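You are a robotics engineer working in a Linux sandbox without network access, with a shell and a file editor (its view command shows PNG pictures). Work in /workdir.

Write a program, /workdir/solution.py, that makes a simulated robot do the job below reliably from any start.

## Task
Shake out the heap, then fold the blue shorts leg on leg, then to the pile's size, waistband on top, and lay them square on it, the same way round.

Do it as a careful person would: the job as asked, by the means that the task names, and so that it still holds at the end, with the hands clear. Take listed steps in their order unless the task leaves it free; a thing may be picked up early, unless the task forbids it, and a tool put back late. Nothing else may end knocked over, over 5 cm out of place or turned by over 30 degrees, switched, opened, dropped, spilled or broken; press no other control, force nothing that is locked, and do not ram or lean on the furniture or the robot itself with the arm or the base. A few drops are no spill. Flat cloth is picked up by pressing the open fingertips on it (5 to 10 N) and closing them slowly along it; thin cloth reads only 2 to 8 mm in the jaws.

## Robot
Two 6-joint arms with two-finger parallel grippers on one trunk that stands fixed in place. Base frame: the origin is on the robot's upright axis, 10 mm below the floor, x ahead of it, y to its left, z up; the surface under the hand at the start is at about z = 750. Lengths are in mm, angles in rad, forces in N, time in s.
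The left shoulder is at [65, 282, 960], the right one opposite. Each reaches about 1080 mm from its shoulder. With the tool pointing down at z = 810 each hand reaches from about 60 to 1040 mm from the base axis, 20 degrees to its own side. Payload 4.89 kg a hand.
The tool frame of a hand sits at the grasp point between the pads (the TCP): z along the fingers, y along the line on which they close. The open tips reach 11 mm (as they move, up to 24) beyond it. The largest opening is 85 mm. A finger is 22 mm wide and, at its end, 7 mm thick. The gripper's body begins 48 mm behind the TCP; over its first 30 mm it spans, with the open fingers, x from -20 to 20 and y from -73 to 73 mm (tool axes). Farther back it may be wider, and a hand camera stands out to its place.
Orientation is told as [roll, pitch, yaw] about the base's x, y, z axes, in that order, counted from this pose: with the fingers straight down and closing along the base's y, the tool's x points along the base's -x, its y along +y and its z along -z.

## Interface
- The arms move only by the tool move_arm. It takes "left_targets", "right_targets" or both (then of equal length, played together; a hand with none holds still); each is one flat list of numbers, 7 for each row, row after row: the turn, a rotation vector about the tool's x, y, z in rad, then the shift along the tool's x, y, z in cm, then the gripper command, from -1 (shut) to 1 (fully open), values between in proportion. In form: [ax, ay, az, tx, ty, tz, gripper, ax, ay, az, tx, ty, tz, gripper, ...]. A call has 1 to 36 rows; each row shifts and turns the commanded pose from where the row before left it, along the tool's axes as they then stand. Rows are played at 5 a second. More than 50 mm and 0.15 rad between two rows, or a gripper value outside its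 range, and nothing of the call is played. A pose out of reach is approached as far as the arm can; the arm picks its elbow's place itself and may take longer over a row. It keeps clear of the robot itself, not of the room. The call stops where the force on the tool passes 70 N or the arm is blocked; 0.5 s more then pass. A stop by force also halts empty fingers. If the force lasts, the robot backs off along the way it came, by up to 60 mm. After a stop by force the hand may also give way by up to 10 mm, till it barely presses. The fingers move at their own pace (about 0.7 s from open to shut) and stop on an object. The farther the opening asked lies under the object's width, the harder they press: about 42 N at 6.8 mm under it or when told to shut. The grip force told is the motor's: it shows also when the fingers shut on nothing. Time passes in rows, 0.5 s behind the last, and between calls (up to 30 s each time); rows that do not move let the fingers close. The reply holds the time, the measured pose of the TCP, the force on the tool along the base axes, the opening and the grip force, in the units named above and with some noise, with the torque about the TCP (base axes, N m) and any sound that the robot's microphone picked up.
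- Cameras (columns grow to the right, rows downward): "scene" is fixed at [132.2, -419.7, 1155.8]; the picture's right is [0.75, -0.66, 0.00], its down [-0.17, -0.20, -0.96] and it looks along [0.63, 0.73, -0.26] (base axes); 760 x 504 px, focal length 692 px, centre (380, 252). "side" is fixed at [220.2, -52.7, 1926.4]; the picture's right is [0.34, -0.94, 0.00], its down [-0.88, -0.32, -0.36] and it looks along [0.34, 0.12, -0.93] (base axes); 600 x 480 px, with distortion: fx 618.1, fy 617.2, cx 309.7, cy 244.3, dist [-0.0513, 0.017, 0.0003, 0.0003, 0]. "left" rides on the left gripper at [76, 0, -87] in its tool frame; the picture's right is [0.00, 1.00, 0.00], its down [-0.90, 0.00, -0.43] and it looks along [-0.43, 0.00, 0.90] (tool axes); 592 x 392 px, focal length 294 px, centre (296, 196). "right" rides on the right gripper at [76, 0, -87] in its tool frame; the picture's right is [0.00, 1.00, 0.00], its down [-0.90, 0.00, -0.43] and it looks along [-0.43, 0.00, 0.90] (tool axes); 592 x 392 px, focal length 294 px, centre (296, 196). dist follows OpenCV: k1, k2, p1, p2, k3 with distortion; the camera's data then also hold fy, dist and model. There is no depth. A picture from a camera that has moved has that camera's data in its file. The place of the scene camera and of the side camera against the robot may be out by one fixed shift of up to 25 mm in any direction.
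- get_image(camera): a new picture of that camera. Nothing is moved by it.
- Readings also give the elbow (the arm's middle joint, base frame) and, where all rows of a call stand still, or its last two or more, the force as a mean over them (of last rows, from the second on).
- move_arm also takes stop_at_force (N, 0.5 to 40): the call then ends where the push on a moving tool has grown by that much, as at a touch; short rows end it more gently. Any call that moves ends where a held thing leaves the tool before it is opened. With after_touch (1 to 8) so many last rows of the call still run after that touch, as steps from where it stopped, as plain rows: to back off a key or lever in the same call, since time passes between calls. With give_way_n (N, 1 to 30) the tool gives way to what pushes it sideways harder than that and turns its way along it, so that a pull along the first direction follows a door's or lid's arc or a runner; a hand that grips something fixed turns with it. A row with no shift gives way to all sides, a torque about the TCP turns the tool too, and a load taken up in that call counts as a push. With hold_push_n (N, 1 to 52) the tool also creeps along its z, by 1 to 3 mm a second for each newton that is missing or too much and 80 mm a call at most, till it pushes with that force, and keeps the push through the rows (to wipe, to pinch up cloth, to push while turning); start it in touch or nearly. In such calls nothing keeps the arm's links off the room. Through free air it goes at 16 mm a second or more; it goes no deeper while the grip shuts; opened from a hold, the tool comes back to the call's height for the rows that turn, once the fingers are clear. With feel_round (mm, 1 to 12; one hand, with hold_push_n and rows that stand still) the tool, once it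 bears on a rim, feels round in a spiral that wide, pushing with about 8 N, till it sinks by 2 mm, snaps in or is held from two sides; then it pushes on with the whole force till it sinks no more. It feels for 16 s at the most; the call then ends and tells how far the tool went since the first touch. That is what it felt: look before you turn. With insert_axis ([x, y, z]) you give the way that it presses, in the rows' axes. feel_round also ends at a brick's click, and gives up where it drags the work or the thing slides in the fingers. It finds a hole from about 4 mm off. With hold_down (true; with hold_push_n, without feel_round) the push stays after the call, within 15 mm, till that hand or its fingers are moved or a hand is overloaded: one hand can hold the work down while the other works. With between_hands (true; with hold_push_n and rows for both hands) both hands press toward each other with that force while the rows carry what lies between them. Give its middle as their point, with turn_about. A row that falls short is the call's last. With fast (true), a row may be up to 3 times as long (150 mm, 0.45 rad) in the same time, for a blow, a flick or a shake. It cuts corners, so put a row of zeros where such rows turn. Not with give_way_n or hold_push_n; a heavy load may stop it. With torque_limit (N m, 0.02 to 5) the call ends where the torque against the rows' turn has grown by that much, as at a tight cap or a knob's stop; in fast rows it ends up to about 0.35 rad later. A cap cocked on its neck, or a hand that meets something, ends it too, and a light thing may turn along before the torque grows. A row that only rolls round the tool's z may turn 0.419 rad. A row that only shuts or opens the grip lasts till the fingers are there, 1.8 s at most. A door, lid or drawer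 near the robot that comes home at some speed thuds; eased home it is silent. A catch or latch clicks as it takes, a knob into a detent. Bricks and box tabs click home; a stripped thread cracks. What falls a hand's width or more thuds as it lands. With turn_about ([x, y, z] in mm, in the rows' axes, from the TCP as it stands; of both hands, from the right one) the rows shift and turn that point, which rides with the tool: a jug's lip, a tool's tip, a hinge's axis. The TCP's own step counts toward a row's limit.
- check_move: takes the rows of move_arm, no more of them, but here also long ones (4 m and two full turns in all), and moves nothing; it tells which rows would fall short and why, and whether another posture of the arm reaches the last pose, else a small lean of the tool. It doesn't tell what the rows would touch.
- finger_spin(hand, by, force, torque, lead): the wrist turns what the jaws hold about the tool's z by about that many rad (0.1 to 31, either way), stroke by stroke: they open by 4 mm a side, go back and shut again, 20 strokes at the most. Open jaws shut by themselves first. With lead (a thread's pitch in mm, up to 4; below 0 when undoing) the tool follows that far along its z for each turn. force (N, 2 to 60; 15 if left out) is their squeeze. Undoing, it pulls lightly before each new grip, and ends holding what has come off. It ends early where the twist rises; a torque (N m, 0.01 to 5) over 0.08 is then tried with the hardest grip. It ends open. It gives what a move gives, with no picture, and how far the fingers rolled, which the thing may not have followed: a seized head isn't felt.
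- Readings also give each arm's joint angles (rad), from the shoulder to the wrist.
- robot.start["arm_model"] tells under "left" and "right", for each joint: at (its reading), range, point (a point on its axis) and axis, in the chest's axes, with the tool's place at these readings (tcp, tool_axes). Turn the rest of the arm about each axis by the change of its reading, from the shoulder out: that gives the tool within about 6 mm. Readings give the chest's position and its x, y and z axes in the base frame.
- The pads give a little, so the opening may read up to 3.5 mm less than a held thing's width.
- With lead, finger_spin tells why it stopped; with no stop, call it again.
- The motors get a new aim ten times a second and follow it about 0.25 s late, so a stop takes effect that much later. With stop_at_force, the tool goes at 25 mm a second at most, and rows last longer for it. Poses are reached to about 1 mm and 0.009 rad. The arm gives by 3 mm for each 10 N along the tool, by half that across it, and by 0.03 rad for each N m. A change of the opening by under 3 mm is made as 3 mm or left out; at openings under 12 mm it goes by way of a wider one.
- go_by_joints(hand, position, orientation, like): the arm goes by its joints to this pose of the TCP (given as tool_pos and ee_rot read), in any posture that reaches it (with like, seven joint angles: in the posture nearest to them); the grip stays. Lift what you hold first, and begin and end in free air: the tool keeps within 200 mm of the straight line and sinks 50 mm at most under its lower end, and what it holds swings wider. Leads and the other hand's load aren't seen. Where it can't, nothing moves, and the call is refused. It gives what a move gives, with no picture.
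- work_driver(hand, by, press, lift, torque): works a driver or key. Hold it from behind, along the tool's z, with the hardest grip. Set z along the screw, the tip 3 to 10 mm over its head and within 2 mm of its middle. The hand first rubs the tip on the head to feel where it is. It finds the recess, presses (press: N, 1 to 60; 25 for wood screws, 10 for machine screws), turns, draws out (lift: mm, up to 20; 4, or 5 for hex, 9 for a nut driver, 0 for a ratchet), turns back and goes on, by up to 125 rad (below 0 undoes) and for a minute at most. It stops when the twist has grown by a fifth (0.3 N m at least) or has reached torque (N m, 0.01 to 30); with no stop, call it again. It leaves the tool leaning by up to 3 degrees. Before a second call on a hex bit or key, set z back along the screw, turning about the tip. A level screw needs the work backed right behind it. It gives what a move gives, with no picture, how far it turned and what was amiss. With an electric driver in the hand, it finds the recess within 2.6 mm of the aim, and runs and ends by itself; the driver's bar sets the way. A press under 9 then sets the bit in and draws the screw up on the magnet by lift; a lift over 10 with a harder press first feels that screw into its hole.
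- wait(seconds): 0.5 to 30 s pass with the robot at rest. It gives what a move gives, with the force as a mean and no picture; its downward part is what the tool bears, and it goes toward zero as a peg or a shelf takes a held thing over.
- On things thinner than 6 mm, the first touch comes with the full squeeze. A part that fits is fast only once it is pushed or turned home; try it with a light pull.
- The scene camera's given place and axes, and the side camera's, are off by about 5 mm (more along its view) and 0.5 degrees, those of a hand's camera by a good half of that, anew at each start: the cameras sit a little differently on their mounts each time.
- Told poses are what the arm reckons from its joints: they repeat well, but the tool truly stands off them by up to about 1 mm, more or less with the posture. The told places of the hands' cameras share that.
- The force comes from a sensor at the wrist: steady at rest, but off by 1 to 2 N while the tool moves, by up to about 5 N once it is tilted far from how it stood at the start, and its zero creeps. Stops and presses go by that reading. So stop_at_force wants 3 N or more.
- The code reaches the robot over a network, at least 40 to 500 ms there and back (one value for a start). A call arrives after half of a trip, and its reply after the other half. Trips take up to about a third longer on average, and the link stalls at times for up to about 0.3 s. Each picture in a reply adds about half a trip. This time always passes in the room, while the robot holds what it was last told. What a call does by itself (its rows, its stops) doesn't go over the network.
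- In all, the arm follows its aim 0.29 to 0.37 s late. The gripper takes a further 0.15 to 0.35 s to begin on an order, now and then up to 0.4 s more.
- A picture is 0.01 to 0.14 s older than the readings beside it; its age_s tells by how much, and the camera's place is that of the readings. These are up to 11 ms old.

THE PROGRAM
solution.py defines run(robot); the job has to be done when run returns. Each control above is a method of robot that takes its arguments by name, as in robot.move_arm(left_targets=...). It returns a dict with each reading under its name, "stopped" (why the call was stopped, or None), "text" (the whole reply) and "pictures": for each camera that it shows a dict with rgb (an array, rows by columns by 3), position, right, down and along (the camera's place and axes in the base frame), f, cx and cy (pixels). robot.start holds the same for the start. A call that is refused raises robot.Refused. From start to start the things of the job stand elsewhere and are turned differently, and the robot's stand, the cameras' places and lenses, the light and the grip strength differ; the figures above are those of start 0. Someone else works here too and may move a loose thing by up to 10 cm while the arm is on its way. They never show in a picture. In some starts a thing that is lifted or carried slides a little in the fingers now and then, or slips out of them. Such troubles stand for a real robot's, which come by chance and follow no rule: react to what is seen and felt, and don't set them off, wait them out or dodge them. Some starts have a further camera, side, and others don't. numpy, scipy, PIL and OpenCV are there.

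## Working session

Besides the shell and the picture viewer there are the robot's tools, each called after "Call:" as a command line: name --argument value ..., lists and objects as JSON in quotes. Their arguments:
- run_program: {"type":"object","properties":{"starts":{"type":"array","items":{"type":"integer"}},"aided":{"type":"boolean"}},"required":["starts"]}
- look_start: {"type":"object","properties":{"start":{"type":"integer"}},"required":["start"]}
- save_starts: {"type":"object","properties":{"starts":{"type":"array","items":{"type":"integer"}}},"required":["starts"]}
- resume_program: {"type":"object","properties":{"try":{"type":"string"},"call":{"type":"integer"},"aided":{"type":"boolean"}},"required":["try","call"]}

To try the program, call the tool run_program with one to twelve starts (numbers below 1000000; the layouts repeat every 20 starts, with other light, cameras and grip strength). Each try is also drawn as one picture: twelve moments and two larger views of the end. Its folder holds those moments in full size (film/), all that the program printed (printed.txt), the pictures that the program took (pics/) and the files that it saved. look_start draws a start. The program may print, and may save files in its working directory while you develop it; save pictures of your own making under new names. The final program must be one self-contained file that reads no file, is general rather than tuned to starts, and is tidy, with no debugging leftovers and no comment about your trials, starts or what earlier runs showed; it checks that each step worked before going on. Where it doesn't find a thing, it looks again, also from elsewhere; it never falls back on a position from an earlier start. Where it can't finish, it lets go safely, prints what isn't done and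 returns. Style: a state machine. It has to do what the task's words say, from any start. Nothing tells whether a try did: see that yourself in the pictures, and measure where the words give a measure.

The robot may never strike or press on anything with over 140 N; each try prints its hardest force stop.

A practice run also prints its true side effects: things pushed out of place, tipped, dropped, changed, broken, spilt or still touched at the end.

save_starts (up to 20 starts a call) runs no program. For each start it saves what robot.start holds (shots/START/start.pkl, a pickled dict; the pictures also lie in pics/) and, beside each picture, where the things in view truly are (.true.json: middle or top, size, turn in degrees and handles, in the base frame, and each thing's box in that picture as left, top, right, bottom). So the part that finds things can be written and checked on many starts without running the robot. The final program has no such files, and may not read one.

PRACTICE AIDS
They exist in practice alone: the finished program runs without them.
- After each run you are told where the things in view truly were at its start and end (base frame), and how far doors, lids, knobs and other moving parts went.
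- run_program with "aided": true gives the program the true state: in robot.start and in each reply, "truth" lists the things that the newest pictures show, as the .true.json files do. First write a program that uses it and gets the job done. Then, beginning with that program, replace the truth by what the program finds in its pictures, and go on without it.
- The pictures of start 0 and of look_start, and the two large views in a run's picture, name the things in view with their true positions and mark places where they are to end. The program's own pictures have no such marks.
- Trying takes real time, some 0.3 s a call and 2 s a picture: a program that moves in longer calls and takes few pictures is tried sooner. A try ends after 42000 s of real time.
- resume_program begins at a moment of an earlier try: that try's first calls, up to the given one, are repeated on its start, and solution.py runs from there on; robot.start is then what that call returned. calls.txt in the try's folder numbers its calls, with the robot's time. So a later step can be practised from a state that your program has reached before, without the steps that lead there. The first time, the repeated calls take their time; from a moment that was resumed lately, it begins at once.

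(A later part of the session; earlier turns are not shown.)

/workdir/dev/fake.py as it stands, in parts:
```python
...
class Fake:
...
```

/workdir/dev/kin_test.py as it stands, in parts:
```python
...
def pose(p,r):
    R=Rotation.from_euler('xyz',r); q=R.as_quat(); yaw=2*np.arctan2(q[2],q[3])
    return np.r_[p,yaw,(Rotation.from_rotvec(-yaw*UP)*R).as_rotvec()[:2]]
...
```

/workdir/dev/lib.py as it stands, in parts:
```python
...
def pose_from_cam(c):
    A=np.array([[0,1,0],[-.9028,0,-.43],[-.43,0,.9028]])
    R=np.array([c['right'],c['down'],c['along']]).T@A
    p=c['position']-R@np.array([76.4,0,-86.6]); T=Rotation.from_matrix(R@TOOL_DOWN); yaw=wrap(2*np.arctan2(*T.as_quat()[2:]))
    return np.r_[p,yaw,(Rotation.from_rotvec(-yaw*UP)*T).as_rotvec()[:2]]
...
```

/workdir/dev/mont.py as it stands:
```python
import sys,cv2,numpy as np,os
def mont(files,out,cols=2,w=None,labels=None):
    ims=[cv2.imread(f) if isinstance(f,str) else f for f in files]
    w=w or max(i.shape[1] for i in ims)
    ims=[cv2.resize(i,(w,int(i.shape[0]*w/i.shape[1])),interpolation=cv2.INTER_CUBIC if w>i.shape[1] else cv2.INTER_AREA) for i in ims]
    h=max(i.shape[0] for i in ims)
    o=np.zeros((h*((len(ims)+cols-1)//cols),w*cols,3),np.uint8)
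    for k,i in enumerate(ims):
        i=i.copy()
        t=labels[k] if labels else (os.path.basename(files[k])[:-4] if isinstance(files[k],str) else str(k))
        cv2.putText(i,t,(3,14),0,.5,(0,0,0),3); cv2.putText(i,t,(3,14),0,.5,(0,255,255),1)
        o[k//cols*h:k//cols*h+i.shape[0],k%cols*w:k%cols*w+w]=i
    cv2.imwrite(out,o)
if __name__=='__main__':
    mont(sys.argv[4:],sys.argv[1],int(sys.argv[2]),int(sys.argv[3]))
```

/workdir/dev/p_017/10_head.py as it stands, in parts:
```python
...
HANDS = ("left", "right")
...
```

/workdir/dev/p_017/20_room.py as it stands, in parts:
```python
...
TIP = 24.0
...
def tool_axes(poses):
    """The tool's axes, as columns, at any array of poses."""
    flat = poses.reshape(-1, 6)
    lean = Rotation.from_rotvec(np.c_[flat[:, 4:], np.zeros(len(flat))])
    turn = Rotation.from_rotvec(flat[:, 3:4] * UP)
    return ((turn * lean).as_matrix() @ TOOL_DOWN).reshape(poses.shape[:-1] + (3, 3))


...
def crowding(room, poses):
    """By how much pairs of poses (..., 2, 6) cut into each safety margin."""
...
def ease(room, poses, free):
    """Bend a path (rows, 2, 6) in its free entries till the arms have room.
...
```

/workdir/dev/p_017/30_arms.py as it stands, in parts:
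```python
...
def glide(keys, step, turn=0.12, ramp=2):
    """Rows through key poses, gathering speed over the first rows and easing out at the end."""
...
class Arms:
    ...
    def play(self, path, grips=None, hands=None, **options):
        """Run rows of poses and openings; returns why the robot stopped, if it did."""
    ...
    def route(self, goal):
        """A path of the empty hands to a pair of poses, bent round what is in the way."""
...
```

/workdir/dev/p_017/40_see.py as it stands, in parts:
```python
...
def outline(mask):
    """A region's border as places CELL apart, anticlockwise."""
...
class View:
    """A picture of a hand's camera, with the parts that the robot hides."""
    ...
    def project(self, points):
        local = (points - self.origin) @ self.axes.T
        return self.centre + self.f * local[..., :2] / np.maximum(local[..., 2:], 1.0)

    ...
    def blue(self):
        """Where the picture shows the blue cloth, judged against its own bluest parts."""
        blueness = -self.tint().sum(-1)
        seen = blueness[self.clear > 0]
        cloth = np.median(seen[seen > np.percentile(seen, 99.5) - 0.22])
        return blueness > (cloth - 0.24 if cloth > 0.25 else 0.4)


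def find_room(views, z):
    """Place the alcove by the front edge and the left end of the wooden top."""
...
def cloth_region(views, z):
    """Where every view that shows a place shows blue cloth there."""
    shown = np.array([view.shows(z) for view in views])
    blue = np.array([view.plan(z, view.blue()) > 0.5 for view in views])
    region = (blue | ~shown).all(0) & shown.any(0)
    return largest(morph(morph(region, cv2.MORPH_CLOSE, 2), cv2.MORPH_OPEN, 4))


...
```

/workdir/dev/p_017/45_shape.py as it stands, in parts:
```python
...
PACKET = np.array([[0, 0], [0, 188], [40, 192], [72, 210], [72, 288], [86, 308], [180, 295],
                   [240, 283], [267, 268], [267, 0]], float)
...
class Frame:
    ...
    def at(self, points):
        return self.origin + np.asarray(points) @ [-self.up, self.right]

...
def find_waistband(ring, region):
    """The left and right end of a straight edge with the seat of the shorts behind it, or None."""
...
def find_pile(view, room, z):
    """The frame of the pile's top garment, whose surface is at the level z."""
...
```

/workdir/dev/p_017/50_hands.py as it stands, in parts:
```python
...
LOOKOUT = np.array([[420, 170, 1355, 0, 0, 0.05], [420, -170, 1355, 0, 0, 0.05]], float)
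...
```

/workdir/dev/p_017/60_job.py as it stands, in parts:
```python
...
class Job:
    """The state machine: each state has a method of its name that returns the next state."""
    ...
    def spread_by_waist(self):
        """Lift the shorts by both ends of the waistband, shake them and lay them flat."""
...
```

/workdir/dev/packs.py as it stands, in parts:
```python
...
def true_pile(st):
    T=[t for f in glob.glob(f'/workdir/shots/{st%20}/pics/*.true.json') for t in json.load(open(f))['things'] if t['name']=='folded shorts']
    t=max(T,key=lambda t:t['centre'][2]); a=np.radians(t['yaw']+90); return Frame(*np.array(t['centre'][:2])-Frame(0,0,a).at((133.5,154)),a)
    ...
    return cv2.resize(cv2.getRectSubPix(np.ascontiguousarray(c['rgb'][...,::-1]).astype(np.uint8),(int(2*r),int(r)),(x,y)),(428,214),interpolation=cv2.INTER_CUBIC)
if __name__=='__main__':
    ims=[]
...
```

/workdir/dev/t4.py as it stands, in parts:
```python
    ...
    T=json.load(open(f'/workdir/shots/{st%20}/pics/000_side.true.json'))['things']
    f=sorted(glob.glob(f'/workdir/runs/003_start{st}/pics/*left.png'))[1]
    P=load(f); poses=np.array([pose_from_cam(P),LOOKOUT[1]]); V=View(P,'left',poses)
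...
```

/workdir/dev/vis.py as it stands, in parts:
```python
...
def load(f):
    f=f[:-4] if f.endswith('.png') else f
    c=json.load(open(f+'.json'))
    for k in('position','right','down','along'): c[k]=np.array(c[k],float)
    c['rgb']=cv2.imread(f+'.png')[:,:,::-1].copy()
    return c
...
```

Call:
run_program --starts '[161,163,165,167,169,170,171,173,174,175,177,179]'

```text
start 161: the program ran to its end; ended at 298 s after 125 calls; force stops 0; side effects: none; picture: runs/017_start161/film.png
truly, at the start (base frame, mm): blue shorts middle [655.0, -136.0, 772.0], its own corners (two of the hem, then the upper outer ends) [[607.0, -121.0, 740.0], [605.0, -239.0, 740.0], [712.0, -259.0, 743.0], [748.0, -113.0, 742.0]], the middle of its top edge [670.0, -213.0, 740.0], 18% lying open; folded shorts middle [528.0, 194.0, 772.0], turned -95.0 degrees; folded shorts middle [519.0, 183.0, 756.0], turned -97.0 degrees; work board middle [533.0, 191.0, 743.0], turned -96.0 degrees; letter box door of flat 7 middle [542.0, -725.0, 1006.0], turned to 0.0 degrees (shut 0.0, open 88.0)
truly, at the end (base frame, mm): blue shorts middle [509.0, 212.0, 792.0], its own corners (two of the hem, then the upper outer ends) [[542.0, 33.0, 774.0], [573.0, 54.0, 792.0], [635.0, 170.0, 795.0], [656.0, 153.0, 805.0]], the middle of its top edge [668.0, 334.0, 810.0], 32% lying open
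truly, parts that move: letter box door of flat 7 turns from 0 (shut) to 88 (open) degrees: 0 at the start, 0 to 0 on the way, 0 at the end

start 163: the program ran to its end; ended at 797 s after 309 calls; force stops 0; side effects: none; picture: runs/017_start163/film.png
truly, at the start (base frame, mm): blue shorts middle [655.0, -40.0, 761.0], its own corners (two of the hem, then the upper outer ends) [[671.0, -90.0, 732.0], [689.0, 22.0, 732.0], [714.0, 11.0, 759.0], [705.0, -67.0, 732.0]], the middle of its top edge [642.0, 45.0, 780.0], 21% lying open; folded shorts middle [508.0, 337.0, 764.0], turned -78.0 degrees; folded shorts middle [502.0, 334.0, 747.0], turned -81.0 degrees; work board middle [514.0, 335.0, 735.0], turned -79.0 degrees; guest towel middle [803.0, -566.0, 754.0], its own corners [[762.0, -564.0, 734.0], [881.0, -651.0, 734.0], [920.0, -529.0, 733.0], [647.0, -541.0, 733.0]], 26% lying open
truly, at the end (base frame, mm): blue shorts middle [496.0, 348.0, 783.0], its own corners (two of the hem, then the upper outer ends) [[611.0, 215.0, 781.0], [565.0, 199.0, 779.0], [649.0, 325.0, 805.0], [640.0, 334.0, 777.0]], the middle of its top edge [622.0, 493.0, 789.0], 31% lying open
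truly, parts that move: letter box door of flat 8 turns from 0 (shut) to 88 (open) degrees: 0 at the start, 0 to 0 on the way, 0 at the end; letter box lock of flat 7 turns from 0 (shut) to 90 (open) degrees: 0 at the start, 0 to 0 on the way, 0 at the end; letter flap of flat 8 turns from 0 (shut) to 80 (open) degrees: -0 at the start, -0 to -0 on the way, -0 at the end; letter box door of flat 7 turns from 0 (shut) to 88 (open) degrees: 0 at the start, 0 to 0 on the way, 0 at the end; letter flap of flat 7 turns from 0 (shut) to 80 (open) degrees: -0 at the start, -0 to -0 on the way, -0 at the end; letter box door of flat 5 turns from 0 (shut) to 88 (open) degrees: 0 at the start, 0 to 0 on the way, 0 at the end
Folding the shorts anew: they are not of its size.
Trying again at 474 s: the corners were not those of the waistband.

start 165: the program ran to its end; ended at 377 s after 139 calls; force stops 0; side effects: none; picture: runs/017_start165/film.png
truly, at the start (base frame, mm): blue shorts middle [637.0, 47.0, 772.0], its own corners (two of the hem, then the upper outer ends) [[686.0, 39.0, 740.0], [673.0, 156.0, 740.0], [564.0, 162.0, 743.0], [547.0, 12.0, 742.0]], the middle of its top edge [612.0, 121.0, 740.0], 18% lying open; folded shorts middle [439.0, 421.0, 772.0], turned -86.0 degrees; letter flap of flat 7 middle [604.0, -513.0, 1039.0], turned to -0.0 degrees (shut 0.0, open 80.0); folded shorts middle [433.0, 407.0, 756.0], turned -88.0 degrees; letter box door of flat 7 middle [604.0, -512.0, 1006.0], turned to 0.0 degrees (shut 0.0, open 88.0); letter box door of flat 5 middle [604.0, -512.0, 1131.0], turned to 0.0 degrees (shut 0.0, open 88.0); work board middle [445.0, 419.0, 743.0], turned -87.0 degrees; letter flap of flat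 5 middle [604.0, -513.0, 1164.0], turned to -0.0 degrees (shut 0.0, open 80.0); letter box lock of flat 5 middle [505.0, -532.0, 1114.0], turned to 0.0 degrees (shut 0.0, open 90.0); letter box lock of flat 7 middle [505.0, -532.0, 989.0], turned to 0.0 degrees (shut 0.0, open 90.0); letter box door of flat 8 middle [334.0, -528.0, 1006.0], turned to 0.0 degrees (shut 0.0, open 88.0); letter box door of flat 6 middle [334.0, -528.0, 1131.0], turned to 0.0 degrees (shut 0.0, open 88.0)
truly, at the end (base frame, mm): blue shorts middle [437.0, 439.0, 791.0], its own corners (two of the hem, then the upper outer ends) [[456.0, 277.0, 781.0], [531.0, 314.0, 787.0], [582.0, 397.0, 797.0], [574.0, 388.0, 808.0]], the middle of its top edge [576.0, 571.0, 806.0], 32% lying open; letter box door of flat 6 middle [334.0, -528.0, 1131.0], turned to 0.0 degrees (shut 0.0, open 88.0); letter flap of flat 5 middle [604.0, -513.0, 1164.0], turned to -0.0 degrees (shut 0.0, open 80.0)
truly, parts that move: letter flap of flat 7 turns from 0 (shut) to 80 (open) degrees: -0 at the start, -0 to -0 on the way, -0 at the end; letter box door of flat 7 turns from 0 (shut) to 88 (open) degrees: 0 at the start, 0 to 0 on the way, 0 at the end; letter box door of flat 5 turns from 0 (shut) to 88 (open) degrees: 0 at the start, 0 to 0 on the way, 0 at the end; letter flap of flat 5 turns from 0 (shut) to 80 (open) degrees: -0 at the start, -0 to -0 on the way, -0 at the end; letter box lock of flat 5 turns from 0 (shut) to 90 (open) degrees: 0 at the start, 0 to 0 on the way, 0 at the end; letter box lock of flat 7 turns from 0 (shut) to 90 (open) degrees: 0 at the start, 0 to 0 on the way, 0 at the end; letter box door of flat 8 turns from 0 (shut) to 88 (open) degrees: 0 at the start,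 0 to 0 on the way, 0 at the end; letter box door of flat 6 turns from 0 (shut) to 88 (open) degrees: 0 at the start, 0 to 0 on the way, 0 at the end

start 167: the program ran to its end; ended at 849 s after 361 calls; force stops 0; side effects: none; picture: runs/017_start167/film.png
truly, at the start (base frame, mm): blue shorts middle [644.0, -90.0, 774.0], its own corners (two of the hem, then the upper outer ends) [[629.0, -39.0, 744.0], [608.0, -150.0, 744.0], [583.0, -139.0, 772.0], [594.0, -62.0, 744.0]], the middle of its top edge [654.0, -175.0, 792.0], 21% lying open; folded shorts middle [545.0, 272.0, 776.0], turned -104.0 degrees; folded shorts middle [539.0, 269.0, 759.0], turned -107.0 degrees; work board middle [550.0, 268.0, 747.0], turned -106.0 degrees
truly, at the end (base frame, mm): blue shorts middle [532.0, 293.0, 794.0], its own corners (two of the hem, then the upper outer ends) [[565.0, 126.0, 809.0], [528.0, 114.0, 794.0], [653.0, 207.0, 818.0], [650.0, 256.0, 788.0]], the middle of its top edge [706.0, 375.0, 803.0], 30% lying open
truly, parts that move: letter box door of flat 8 turns from 0 (shut) to 88 (open) degrees: 0 at the start, 0 to 0 on the way, 0 at the end; letter box lock of flat 7 turns from 0 (shut) to 90 (open) degrees: 0 at the start, 0 to 0 on the way, 0 at the end; letter box door of flat 7 turns from 0 (shut) to 88 (open) degrees: 0 at the start, 0 to 0 on the way, 0 at the end; letter flap of flat 7 turns from 0 (shut) to 80 (open) degrees: -0 at the start, -0 to -0 on the way, -0 at the end
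Folding the shorts anew: they are not of its size.

start 169: the program ran to its end; ended at 362 s after 153 calls; force stops 0; side effects: none; picture: runs/017_start169/film.png
truly, at the start (base frame, mm): blue shorts middle [674.0, -104.0, 769.0], its own corners (two of the hem, then the upper outer ends) [[689.0, -154.0, 739.0], [710.0, -43.0, 739.0], [735.0, -54.0, 767.0], [724.0, -132.0, 739.0]], the middle of its top edge [664.0, -18.0, 788.0], 21% lying open; folded shorts middle [527.0, 263.0, 771.0], turned -99.0 degrees; folded shorts middle [518.0, 255.0, 755.0], turned -102.0 degrees; work board middle [532.0, 259.0, 742.0], turned -101.0 degrees
truly, at the end (base frame, mm): blue shorts middle [520.0, 283.0, 789.0], its own corners (two of the hem, then the upper outer ends) [[520.0, 116.0, 781.0], [547.0, 117.0, 781.0], [673.0, 225.0, 781.0], [656.0, 222.0, 801.0]], the middle of its top edge [684.0, 384.0, 807.0], 32% lying open
truly, parts that move: letter box door of flat 8 turns from 0 (shut) to 88 (open) degrees: 0 at the start, 0 to 0 on the way, 0 at the end; letter box lock of flat 7 turns from 0 (shut) to 90 (open) degrees: 0 at the start, 0 to 0 on the way, 0 at the end; letter box door of flat 7 turns from 0 (shut) to 88 (open) degrees: 0 at the start, 0 to 0 on the way, 0 at the end; letter flap of flat 7 turns from 0 (shut) to 80 (open) degrees: -0 at the start, -0 to -0 on the way, -0 at the end

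start 170: the program ran to its end; ended at 299 s after 125 calls; force stops 0; side effects: none; picture: runs/017_start170/film.png
truly, at the start (base frame, mm): blue shorts middle [629.0, 4.0, 770.0], its own corners (two of the hem, then the upper outer ends) [[646.0, -45.0, 741.0], [662.0, 67.0, 741.0], [687.0, 56.0, 768.0], [680.0, -21.0, 741.0]], the middle of its top edge [614.0, 89.0, 789.0], 21% lying open; letter box door of flat 7 middle [515.0, -560.0, 1006.0], turned to 0.0 degrees (shut 0.0, open 88.0); folded shorts middle [433.0, 416.0, 772.0], turned -92.0 degrees; folded shorts middle [425.0, 403.0, 756.0], turned -95.0 degrees; work board middle [438.0, 413.0, 744.0], turned -93.0 degrees
truly, at the end (base frame, mm): blue shorts middle [406.0, 436.0, 791.0], its own corners (two of the hem, then the upper outer ends) [[449.0, 275.0, 782.0], [466.0, 260.0, 795.0], [550.0, 389.0, 799.0], [544.0, 384.0, 804.0]], the middle of its top edge [562.0, 557.0, 804.0], 30% lying open
truly, parts that move: letter box door of flat 7 turns from 0 (shut) to 88 (open) degrees: 0 at the start, 0 to 0 on the way, 0 at the end; letter box door of flat 8 turns from 0 (shut) to 88 (open) degrees: 0 at the start, 0 to 0 on the way, 0 at the end; letter box lock of flat 7 turns from 0 (shut) to 90 (open) degrees: 0 at the start, 0 to 0 on the way, 0 at the end; letter flap of flat 8 turns from 0 (shut) to 80 (open) degrees: -0 at the start, -0 to -0 on the way, -0 at the end; letter flap of flat 7 turns from 0 (shut) to 80 (open) degrees: -0 at the start, -0 to -0 on the way, -0 at the end; letter box door of flat 5 turns from 0 (shut) to 88 (open) degrees: 0 at the start, 0 to 0 on the way, 0 at the end; letter flap of flat 5 turns from 0 (shut) to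 80 (open) degrees: -0 at the start, -0 to -0 on the way, -0 at the end

start 171: the program ran to its end; ended at 656 s after 284 calls; force stops 0; side effects: none; picture: runs/017_start171/film.png
truly, at the start (base frame, mm): blue shorts middle [673.0, 37.0, 777.0], its own corners (two of the hem, then the upper outer ends) [[698.0, -9.0, 748.0], [697.0, 103.0, 748.0], [723.0, 97.0, 775.0], [728.0, 19.0, 748.0]], the middle of its top edge [646.0, 118.0, 796.0], 21% lying open; folded shorts middle [426.0, 385.0, 780.0], turned -78.0 degrees; folded shorts middle [422.0, 375.0, 763.0], turned -80.0 degrees; work board middle [432.0, 383.0, 751.0], turned -79.0 degrees; guest towel middle [911.0, -456.0, 770.0], its own corners [[871.0, -461.0, 750.0], [1003.0, -525.0, 749.0], [1020.0, -399.0, 749.0], [754.0, -458.0, 749.0]], 26% lying open
truly, at the end (base frame, mm): blue shorts middle [402.0, 399.0, 797.0], its own corners (two of the hem, then the upper outer ends) [[456.0, 242.0, 789.0], [479.0, 267.0, 798.0], [562.0, 384.0, 797.0], [562.0, 381.0, 808.0]], the middle of its top edge [542.0, 551.0, 804.0], 31% lying open
truly, parts that move: letter box door of flat 8 turns from 0 (shut) to 88 (open) degrees: 0 at the start, 0 to 0 on the way, 0 at the end; letter box lock of flat 7 turns from 0 (shut) to 90 (open) degrees: 0 at the start, 0 to 0 on the way, 0 at the end; letter flap of flat 8 turns from 0 (shut) to 80 (open) degrees: -0 at the start, -0 to -0 on the way, -0 at the end; letter box lock of flat 8 turns from 0 (shut) to 90 (open) degrees: 0 at the start, 0 to 0 on the way, 0 at the end; letter box door of flat 7 turns from 0 (shut) to 88 (open) degrees: 0 at the start, 0 to 0 on the way, 0 at the end; letter flap of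 flat 7 turns from 0 (shut) to 80 (open) degrees: -0 at the start, -0 to -0 on the way, -0 at the end; letter box door of flat 5 turns from 0 (shut) to 88 (open) degrees: 0 at the start, 0 to 0 on the way, 0 at the end; letter flap of flat 5 turns from 0 (shut) to 80 (open) degrees: -0 at the start, -0 to -0 on the way, -0 at the end
Folding the shorts anew: they are off its edges.

start 173: the program ran to its end; ended at 460 s after 183 calls; force stops 0; side effects: none; picture: runs/017_start173/film.png
truly, at the start (base frame, mm): blue shorts middle [610.0, -26.0, 774.0], its own corners (two of the hem, then the upper outer ends) [[630.0, -75.0, 745.0], [639.0, 38.0, 745.0], [665.0, 30.0, 772.0], [662.0, -49.0, 745.0]], the middle of its top edge [590.0, 57.0, 793.0], 21% lying open; folded shorts middle [446.0, 331.0, 776.0], turned -101.0 degrees; folded shorts middle [441.0, 329.0, 760.0], turned -104.0 degrees; work board middle [451.0, 328.0, 748.0], turned -102.0 degrees; guest towel middle [803.0, -538.0, 767.0], its own corners [[762.0, -539.0, 746.0], [888.0, -615.0, 746.0], [916.0, -491.0, 746.0], [646.0, -527.0, 746.0]], 26% lying open
truly, at the end (base frame, mm): blue shorts middle [547.0, -169.0, 748.0], its own corners (two of the hem, then the upper outer ends) [[305.0, 85.0, 753.0], [313.0, -446.0, 755.0], [762.0, -349.0, 768.0], [769.0, 13.0, 761.0]], the middle of its top edge [788.0, -167.0, 749.0], 92% lying open; guest towel middle [803.0, -538.0, 767.0], its own corners [[762.0, -539.0, 746.0], [888.0, -615.0, 746.0], [916.0, -491.0, 746.0], [646.0, -527.0, 746.0]], 26% lying open
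truly, parts that move: letter box door of flat 8 turns from 0 (shut) to 88 (open) degrees: 0 at the start, 0 to 0 on the way, 0 at the end; letter box lock of flat 7 turns from 0 (shut) to 90 (open) degrees: 0 at the start, 0 to 0 on the way, 0 at the end; letter box door of flat 7 turns from 0 (shut) to 88 (open) degrees: 0 at the start, 0 to 0 on the way, 0 at the end; letter flap of flat 7 turns from 0 (shut) to 80 (open) degrees: -0 at the start, -0 to -0 on the way, -0 at the end; letter box door of flat 5 turns from 0 (shut) to 88 (open) degrees: 0 at the start, 0 to 0 on the way, 0 at the end
Trying again at 460 s: there is no clear way for the arms.
Trying again at 460 s: there is no clear way for the arms.
Trying again at 460 s: there is no clear way for the arms.
Trying again at 460 s: there is no clear way for the arms.
Trying again at 460 s: there is no clear way for the arms.
Trying again at 460 s: there is no clear way for the arms.
Trying again at 460 s: there is no clear way for the arms.
Trying again at 460 s: there is no clear way for the arms.
Trying again at 460 s: there is no clear way for the arms.
Trying again at 460 s: there is no clear way for the arms.
Not done: the shorts are not folded. The last trouble: there is no clear way for the arms.

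start 174: the program ran to its end; ended at 751 s after 296 calls; force stops 0; side effects: none; picture: runs/017_start174/film.png
truly, at the start (base frame, mm): blue shorts middle [615.0, 52.0, 767.0], its own corners (two of the hem, then the upper outer ends) [[664.0, 43.0, 735.0], [652.0, 160.0, 735.0], [543.0, 167.0, 738.0], [525.0, 18.0, 737.0]], the middle of its top edge [590.0, 126.0, 735.0], 18% lying open; letter flap of flat 7 middle [578.0, -508.0, 1034.0], turned to -0.0 degrees (shut 0.0, open 80.0); letter box door of flat 7 middle [577.0, -507.0, 1000.0], turned to 0.0 degrees (shut 0.0, open 88.0); letter box door of flat 5 middle [577.0, -507.0, 1125.0], turned to 0.0 degrees (shut 0.0, open 88.0); letter box lock of flat 7 middle [478.0, -526.0, 984.0], turned to 0.0 degrees (shut 0.0, open 90.0); letter box lock of flat 5 middle [478.0, -526.0, 1109.0], turned to 0.0 degrees (shut 0.0, open 90.0); letter flap of flat 8 middle [308.0, -521.0, 1034.0], turned to -0.0 degrees (shut 0.0, open 80.0); letter box door of flat 8 middle [308.0, -521.0, 1000.0], turned to 0.0 degrees (shut 0.0, open 88.0); folded shorts middle [433.0, 435.0, 767.0], turned -89.0 degrees; letter box door of flat 6 middle [308.0, -521.0, 1125.0], turned to 0.0 degrees (shut 0.0, open 88.0); folded shorts middle [426.0, 424.0, 750.0], turned -91.0 degrees; work board middle [439.0, 433.0, 738.0], turned -90.0 degrees
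truly, at the end (base frame, mm): blue shorts middle [409.0, 451.0, 786.0], its own corners (two of the hem, then the upper outer ends) [[455.0, 283.0, 774.0], [481.0, 278.0, 789.0], [548.0, 410.0, 789.0], [565.0, 423.0, 794.0]], the middle of its top edge [550.0, 594.0, 785.0], 31% lying open; letter flap of flat 5 middle [578.0, -508.0, 1159.0], turned to -0.0 degrees (shut 0.0, open 80.0); letter box door of flat 6 middle [308.0, -521.0, 1125.0], turned to 0.0 degrees (shut 0.0, open 88.0); letter box door of flat 5 middle [577.0, -507.0, 1125.0], turned to 0.0 degrees (shut 0.0, open 88.0); letter box lock of flat 5 middle [478.0, -526.0, 1109.0], turned to 0.0 degrees (shut 0.0, open 90.0)
truly, parts that move: letter flap of flat 7 turns from 0 (shut) to 80 (open) degrees: -0 at the start, -0 to -0 on the way, -0 at the end; letter box door of flat 7 turns from 0 (shut) to 88 (open) degrees: 0 at the start, 0 to 0 on the way, 0 at the end; letter box door of flat 5 turns from 0 (shut) to 88 (open) degrees: 0 at the start, 0 to 0 on the way, 0 at the end; letter box lock of flat 7 turns from 0 (shut) to 90 (open) degrees: 0 at the start, 0 to 0 on the way, 0 at the end; letter box lock of flat 5 turns from 0 (shut) to 90 (open) degrees: 0 at the start, 0 to 0 on the way, 0 at the end; letter flap of flat 8 turns from 0 (shut) to 80 (open) degrees: -0 at the start, -0 to -0 on the way, -0 at the end; letter box door of flat 8 turns from 0 (shut) to 88 (open) degrees: 0 at the start, 0 to 0 on the way, 0 at the end; letter box door of flat 6 turns from 0 (shut) to 88 (open) degrees: 0 at the start, 0 to 0 on the way, 0 at the end
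Trying again at 292 s: the hands do not hold far corners.

start 175: the program ran to its end; ended at 409 s after 175 calls; force stops 0; side effects: none; picture: runs/017_start175/film.png
truly, at the start (base frame, mm): blue shorts middle [586.0, -12.0, 779.0], its own corners (two of the hem, then the upper outer ends) [[566.0, 36.0, 749.0], [557.0, -77.0, 749.0], [531.0, -68.0, 777.0], [534.0, 10.0, 749.0]], the middle of its top edge [606.0, -96.0, 797.0], 21% lying open; folded shorts middle [392.0, 377.0, 781.0], turned -89.0 degrees; letter box door of flat 5 middle [535.0, -594.0, 1139.0], turned to 0.0 degrees (shut 0.0, open 88.0); folded shorts middle [385.0, 363.0, 764.0], turned -92.0 degrees; letter flap of flat 7 middle [535.0, -595.0, 1048.0], turned to -0.0 degrees (shut 0.0, open 80.0); work board middle [397.0, 375.0, 752.0], turned -90.0 degrees; letter flap of flat 5 middle [535.0, -595.0, 1173.0], turned to -0.0 degrees (shut 0.0, open 80.0); letter box door of flat 7 middle [535.0, -594.0, 1014.0], turned to 0.0 degrees (shut 0.0, open 88.0); letter box lock of flat 5 middle [435.0, -609.0, 1123.0], turned to 0.0 degrees (shut 0.0, open 90.0); letter box lock of flat 7 middle [435.0, -609.0, 998.0], turned to 0.0 degrees (shut 0.0, open 90.0)
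truly, at the end (base frame, mm): blue shorts middle [383.0, 391.0, 800.0], its own corners (two of the hem, then the upper outer ends) [[406.0, 245.0, 792.0], [425.0, 206.0, 786.0], [529.0, 340.0, 803.0], [517.0, 358.0, 811.0]], the middle of its top edge [537.0, 529.0, 805.0], 32% lying open
truly, parts that move: letter box door of flat 5 turns from 0 (shut) to 88 (open) degrees: 0 at the start, 0 to 0 on the way, 0 at the end; letter flap of flat 7 turns from 0 (shut) to 80 (open) degrees: -0 at the start, -0 to -0 on the way, -0 at the end; letter flap of flat 5 turns from 0 (shut) to 80 (open) degrees: -0 at the start, -0 to -0 on the way, -0 at the end; letter box door of flat 7 turns from 0 (shut) to 88 (open) degrees: 0 at the start, 0 to 0 on the way, 0 at the end; letter box lock of flat 5 turns from 0 (shut) to 90 (open) degrees: 0 at the start, 0 to 0 on the way, 0 at the end; letter box lock of flat 7 turns from 0 (shut) to 90 (open) degrees: 0 at the start, 0 to 0 on the way, 0 at the end; letter box door of flat 8 turns from 0 (shut) to 88 (open) degrees: 0 at the start, 0 to 0 on the way, 0 at the end; letter flap of flat 8 turns from 0 (shut) to 80 (open) degrees: -0 at the start, -0 to -0 on the way, -0 at the end

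start 177: the program ran to its end; ended at 378 s after 139 calls; force stops 0; side effects: none; picture: runs/017_start177/film.png
truly, at the start (base frame, mm): blue shorts middle [641.0, -57.0, 781.0], its own corners (two of the hem, then the upper outer ends) [[688.0, -73.0, 749.0], [694.0, 45.0, 749.0], [588.0, 68.0, 752.0], [547.0, -76.0, 751.0]], the middle of its top edge [628.0, 21.0, 749.0], 18% lying open; letter box door of flat 7 middle [519.0, -603.0, 1014.0], turned to 0.0 degrees (shut 0.0, open 88.0); letter flap of flat 7 middle [519.0, -604.0, 1048.0], turned to -0.0 degrees (shut 0.0, open 80.0); letter box door of flat 5 middle [519.0, -603.0, 1139.0], turned to 0.0 degrees (shut 0.0, open 88.0); letter flap of flat 5 middle [519.0, -604.0, 1173.0], turned to -0.0 degrees (shut 0.0, open 80.0); letter box lock of flat 7 middle [418.0, -607.0, 998.0], turned to 0.0 degrees (shut 0.0, open 90.0); folded shorts middle [493.0, 390.0, 781.0], turned -96.0 degrees; letter box lock of flat 5 middle [418.0, -607.0, 1123.0], turned to 0.0 degrees (shut 0.0, open 90.0); folded shorts middle [484.0, 378.0, 764.0], turned -99.0 degrees; work board middle [499.0, 386.0, 752.0], turned -97.0 degrees
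truly, at the end (base frame, mm): blue shorts middle [490.0, 410.0, 802.0], its own corners (two of the hem, then the upper outer ends) [[558.0, 236.0, 800.0], [489.0, 270.0, 791.0], [618.0, 352.0, 830.0], [625.0, 353.0, 810.0]], the middle of its top edge [643.0, 527.0, 803.0], 31% lying open
truly, parts that move: letter box door of flat 7 turns from 0 (shut) to 88 (open) degrees: 0 at the start, 0 to 0 on the way, 0 at the end; letter flap of flat 7 turns from 0 (shut) to 80 (open) degrees: -0 at the start, -0 to -0 on the way, -0 at the end; letter box door of flat 5 turns from 0 (shut) to 88 (open) degrees: 0 at the start, 0 to 0 on the way, 0 at the end; letter flap of flat 5 turns from 0 (shut) to 80 (open) degrees: -0 at the start, -0 to -0 on the way, -0 at the end; letter box lock of flat 7 turns from 0 (shut) to 90 (open) degrees: 0 at the start, 0 to 0 on the way, 0 at the end; letter box lock of flat 5 turns from 0 (shut) to 90 (open) degrees: 0 at the start, 0 to 0 on the way, 0 at the end; letter box door of flat 8 turns from 0 (shut) to 88 (open) degrees: 0 at the start, 0 to 0 on the way, 0 at the end; letter flap of flat 8 turns from 0 (shut) to 80 (open) degrees: -0 at the start, -0 to -0 on the way, -0 at the end

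start 179: the program ran to its end; ended at 311 s after 133 calls; force stops 0; side effects: none; picture: runs/017_start179/film.png
truly, at the start (base frame, mm): blue shorts middle [629.0, 21.0, 768.0], its own corners (two of the hem, then the upper outer ends) [[647.0, -28.0, 739.0], [660.0, 84.0, 739.0], [686.0, 74.0, 766.0], [680.0, -4.0, 739.0]], the middle of its top edge [612.0, 105.0, 787.0], 21% lying open; folded shorts middle [446.0, 421.0, 770.0], turned -82.0 degrees; folded shorts middle [442.0, 414.0, 754.0], turned -84.0 degrees; work board middle [451.0, 420.0, 742.0], turned -83.0 degrees; letter box door of flat 7 middle [528.0, -546.0, 1004.0], turned to 0.0 degrees (shut 0.0, open 88.0); letter flap of flat 7 middle [528.0, -547.0, 1037.0], turned to -0.0 degrees (shut 0.0, open 80.0); letter box door of flat 5 middle [528.0, -546.0, 1129.0], turned to 0.0 degrees (shut 0.0, open 88.0); letter flap of flat 5 middle [528.0, -547.0, 1162.0], turned to -0.0 degrees (shut 0.0, open 80.0)
truly, at the end (base frame, mm): blue shorts middle [423.0, 440.0, 789.0], its own corners (two of the hem, then the upper outer ends) [[481.0, 283.0, 779.0], [486.0, 296.0, 794.0], [584.0, 427.0, 793.0], [568.0, 405.0, 793.0]], the middle of its top edge [552.0, 586.0, 808.0], 30% lying open; letter flap of flat 5 middle [528.0, -547.0, 1162.0], turned to -0.0 degrees (shut 0.0, open 80.0)
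truly, parts that move: letter box door of flat 7 turns from 0 (shut) to 88 (open) degrees: 0 at the start, 0 to 0 on the way, 0 at the end; letter flap of flat 7 turns from 0 (shut) to 80 (open) degrees: -0 at the start, -0 to -0 on the way, -0 at the end; letter box door of flat 5 turns from 0 (shut) to 88 (open) degrees: 0 at the start, 0 to 0 on the way, 0 at the end; letter flap of flat 5 turns from 0 (shut) to 80 (open) degrees: -0 at the start, -0 to -0 on the way, -0 at the end; letter box door of flat 8 turns from 0 (shut) to 88 (open) degrees: 0 at the start, 0 to 0 on the way, 0 at the end; letter box lock of flat 7 turns from 0 (shut) to 90 (open) degrees: 0 at the start, 0 to 0 on the way, 0 at the end; letter flap of flat 8 turns from 0 (shut) to 80 (open) degrees: -0 at the start, -0 to -0 on the way, -0 at the end; letter box door of flat 6 turns from 0 (shut) to 88 (open) degrees: 0 at the start, 0 to 0 on the way, 0 at the end
Trying again at 70 s: the pinch caught no cloth.
```

```bash
cd /workdir/dev; cat > ends.py <<'EOF'
"""ends.py OUT COLS W dirs/pngs: last left picture of unaided tries, laid out in the pile's true frame, with measures"""
from lib import *
from packs import true_pile
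def table_z(st):
    T=[t for f in glob.glob(f'/workdir/shots/{st%20}/pics/*.true.json') for t in json.load(open(f))['things'] if t['name']=='folded shorts']
    return max(t['centre'][2] for t in T)-33
def view_of(f):
    c=load(f); h='left' if 'left' in f else 'right'; p=LOOKOUT.copy(); p[HANDS.index(h)]=pose_from_cam(c); p[HANDS.index(h),:3]+=TIP*tool_axes(p[HANDS.index(h)])[:,2]
    return View(c,h,p)
def end(f,z=None):
    st=int(f.split('start')[1].split('/')[0].split('_')[0]); G=true_pile(st); v=view_of(f); z=z or table_z(st)
    S,W=np.mgrid[-60:340:1.0,-60:380:1.0]; P=np.dstack([G.at(np.dstack([S,W])),np.full(S.shape,z+52)])
    g=np.median(v.rgb[v.blue()][:,2])
    im=np.ascontiguousarray(np.clip(cv2.remap(v.rgb,v.project(P).astype(np.float32),None,cv2.INTER_CUBIC)*165/g,0,255).astype(np.uint8)[...,::-1])
    cv2.polylines(im,[(PACKET[:,::-1]+60).astype(np.int32)],True,(0,255,255))
    own=G.own(outline(cloth_region([v],z+52)))
    print(st,os.path.basename(f),'min',own.min(0).round(),'max-pile',(own.max(0)-PACKET.max(0)).round(),'size',np.ptp(own,axis=0).round())
    return im
import os
if __name__=='__main__':
    fs=[a if a.endswith('png') else sorted(glob.glob(a+'/pics/*left.png'))[-1] for a in sys.argv[4:]]
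    mont([end(f) for f in fs],sys.argv[1],int(sys.argv[2]),int(sys.argv[3]),[f.split('start')[1].replace('pics/','')[:-9] for f in fs])
EOF
python3 ends.py ../v/a.png 4 440 $(ls -d ../runs/017_start* | grep -v 173); tail -12 ../runs/017_start173/calls.txt; ls ../runs/017_start173/pics/*png | tail -8; ls ../runs/017_start173 ../runs/017_start173/film
```

```text
161 155_left.png min [ 0. -5.] max-pile [14. 12.] size [281. 325.]
163 357_left.png min [-6.  8.] max-pile [1. 2.] size [273. 302.]
165 174_left.png min [-14.   0.] max-pile [-0. -1.] size [281. 307.]
167 412_left.png min [1. 4.] max-pile [5. 1.] size [271. 304.]
169 188_left.png min [-7.  2.] max-pile [ 6. -1.] size [280. 305.]
170 156_left.png min [  7. -11.] max-pile [16. -4.] size [276. 314.]
171 329_left.png min [-11.  -3.] max-pile [16. -1.] size [295. 310.]
174 344_left.png min [-1. -5.] max-pile [13.  3.] size [281. 317.]
175 212_left.png min [-15.  -3.] max-pile [10. 23.] size [292. 334.]
177 173_left.png min [-1. -6.] max-pile [ 7. -8.] size [274. 306.]
179 164_left.png min [ -8. -11.] max-pile [ 6. -9.] size [281. 310.]
172 429.2 s get_image
173 432.7 s move_arm
174 434.7 s move_arm
175 439.5 s move_arm
176 443.4 s move_arm
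177 444.9 s move_arm
178 446.1 s move_arm
179 448.5 s move_arm
180 451.6 s move_arm
181 456.5 s move_arm
182 458.1 s move_arm
183 460.2 s move_arm
../runs/017_start173/pics/147_right.png
../runs/017_start173/pics/170_left.png
../runs/017_start173/pics/171_right.png
../runs/017_start173/pics/184_left.png
../runs/017_start173/pics/185_right.png
../runs/017_start173/pics/195_left.png
../runs/017_start173/pics/210_left.png
../runs/017_start173/pics/211_right.png
../runs/017_start173:
calls.txt
film
film.png
pics
printed.txt
solution.py

../runs/017_start173/film:
00_0s.png
01_25s.png
02_45s.png
03_73s.png
04_102s.png
05_134s.png
06_162s.png
07_204s.png
08_253s.png
09_314s.png
10_373s.png
11_460s.png
```

View /workdir/v/a.png

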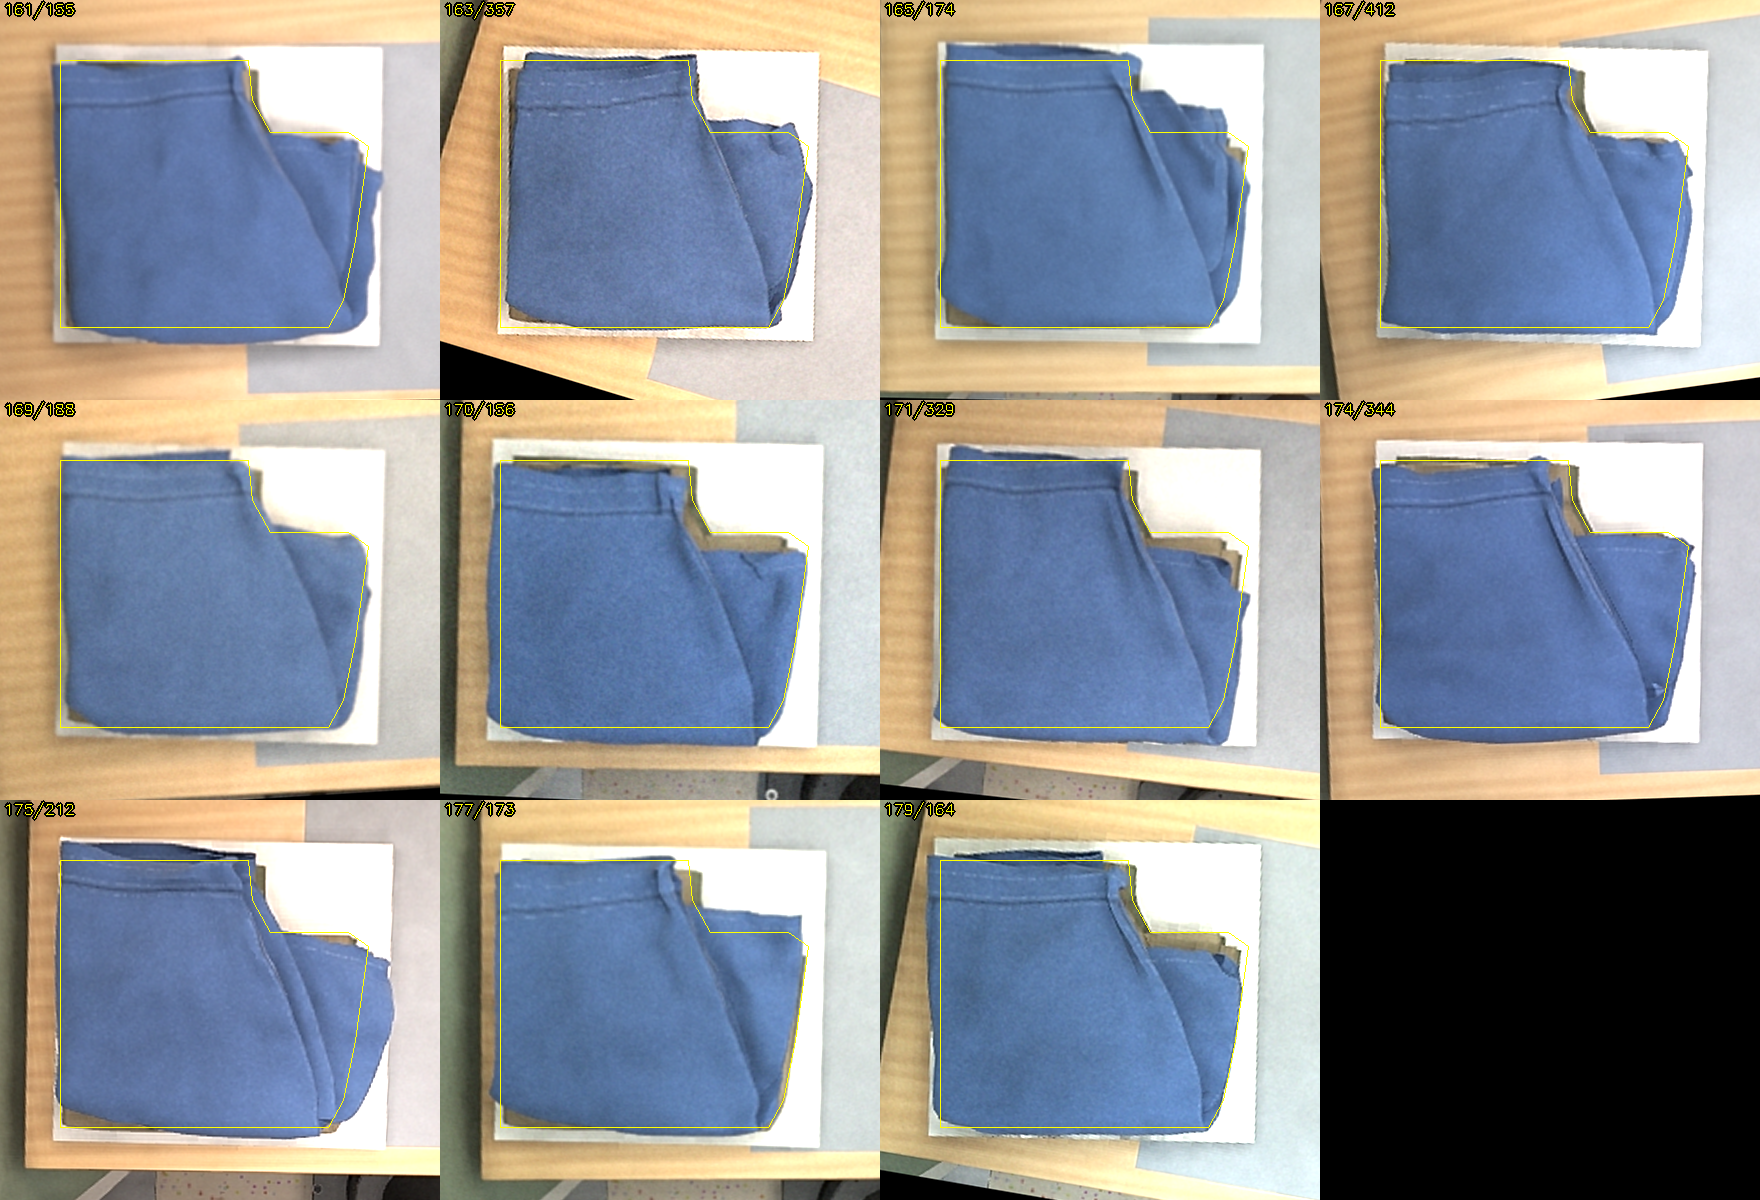

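View /workdir/runs/017_start173/film.png

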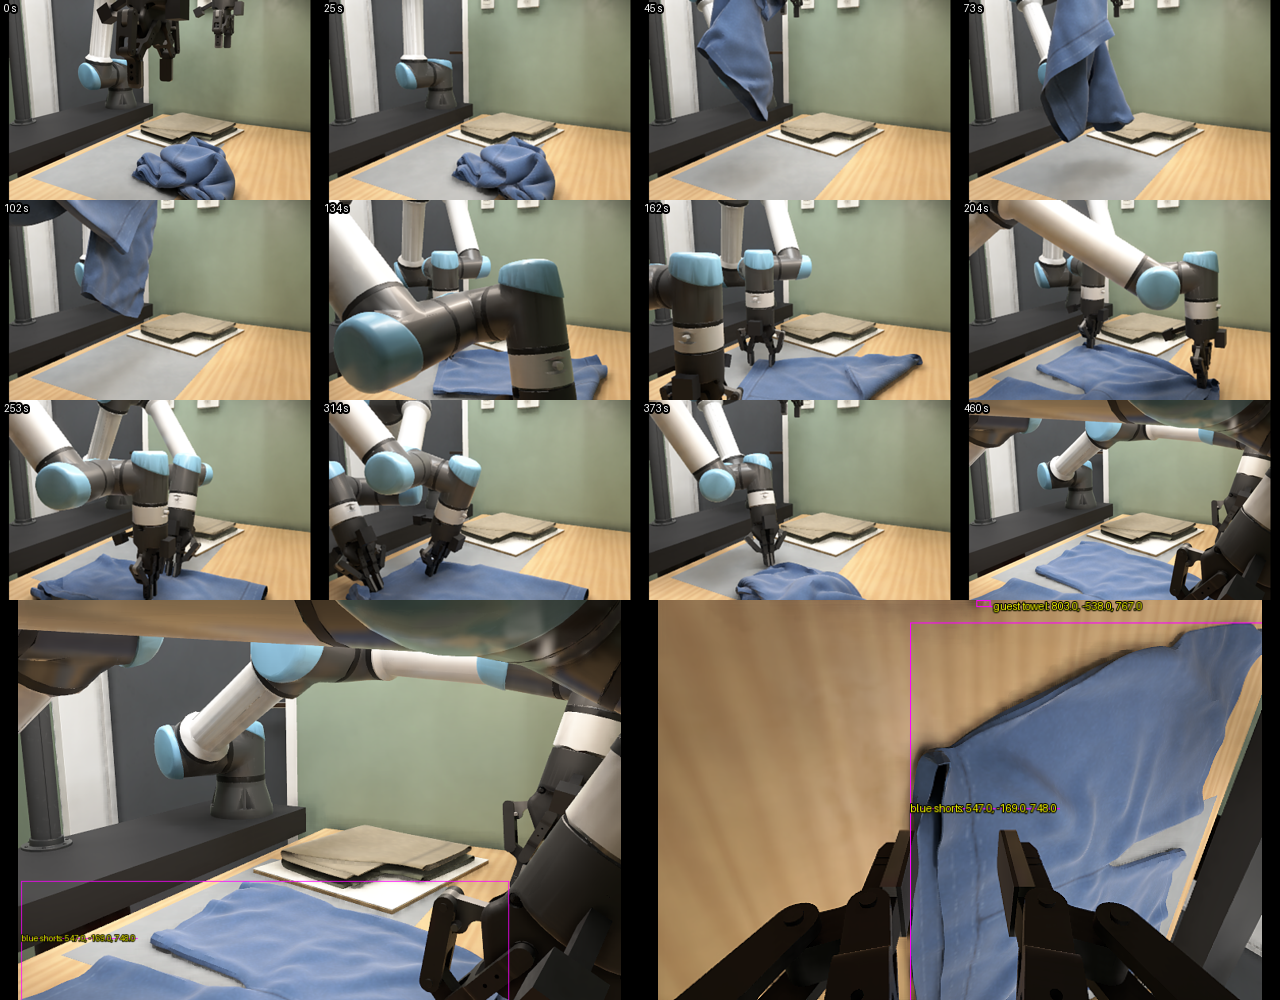

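```bash
cd /workdir/dev; cat > un.py <<'EOF'
"""rebuild the program's state from an unaided try's pictures"""
from ends import *
import fake,lib
def looks(d):
    fs=[f for f in sorted(glob.glob(d+'/pics/*.png')) if not os.path.basename(f).startswith('000')]; out=[]
    for f in fs:
        n=int(os.path.basename(f).split('_')[0])
        if out and 'right' in f and out[-1][0]==n-1 and 'left' in out[-1][1][0]: out[-1][1].append(f)
        else: out.append((n,[f]))
    return out
def job(d):
    st=int(d.split('start')[1].split('/')[0].split('_')[0]); L=looks(d); z=table_z(st)
    f=fake.Fake(0); f.pics=lambda s,c:None; J=Job(f); J.room=J.arms.room=find_room([view_of(f) for f in L[0][1]],z); J.pile_height=41
    J.pile=find_pile(view_of(L[1][1][0]),J.room,z+41); J.arms.play(glide([J.arms.pose,LOOKOUT],40),(85,85)); return J,L
def show(J,fs):
    J.views=[view_of(f) for f in fs]; J.region=cloth_region(J.views,J.room.z+3); J.ring=outline(J.region)
EOF
cat > t32.py <<'EOF'
from un import *
for span in (320,335,345,355):
    J,L=job('../runs/017_start173'); A=J.arms; show(J,L[-1][1]); J.ends=find_waistband(J.ring,J.region); A.stretch=lambda m:span
    J.spread_by_waist(); print(J.room.corner,J.room.yaw,J.room.z,A.pose.ravel(),why(J.room,A.pose)); g=ease(J.room,LOOKOUT[None],True)[0][0]
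    t=time.time(); p,w=A.route(g); print(w,time.time()-t,len(p)); c=crowding(J.room,p).max(-1); print(c.round(),why(J.room,p[c.argmax()]))
EOF
OMP_NUM_THREADS=1 python3 t32.py
```

```text
[204. 578.] 2.7755575615628914e-16 743.0 [ 789.    -11.    845.      1.57    0.22    0.19  789.   -323.    845.      1.57    0.5    -0.01] []
19.424234267798802 0.40748095512390137 12
[0. 2. 0. 9. 8. 5. 0. 0. 0. 0. 0. 0.] [('R room 22', 9)]
[204. 578.] 2.7755575615628914e-16 743.0 [ 789.     -3.5   845.      1.57    0.23    0.19  789.   -330.5   845.      1.57    0.5    -0.  ] []
18.724061383801875 0.43271350860595703 12
[ 0.  1.  1. 15.  9.  5.  0.  0.  0.  0.  0.  0.] [('R room 22', 15)]
[204. 578.] 2.7755575615628914e-16 743.0 [ 789.      1.5   845.      1.57    0.23    0.17  789.   -335.5   845.      1.57    0.5    -0.01] []
18.902245523839326 0.4234199523925781 12
[ 0.  1.  0. 12.  9.  5.  0.  0.  0.  0.  0.  0.] [('R room 22', 12)]
[204. 578.] 2.7755575615628914e-16 743.0 [ 789.      6.5   845.      1.57    0.24    0.17  789.   -340.5   845.      1.57    0.5     0.01] []
20.327615335412013 0.48508620262145996 12
[0. 1. 0. 9. 8. 5. 0. 0. 0. 0. 0. 0.] [('R room 22', 9)]
```

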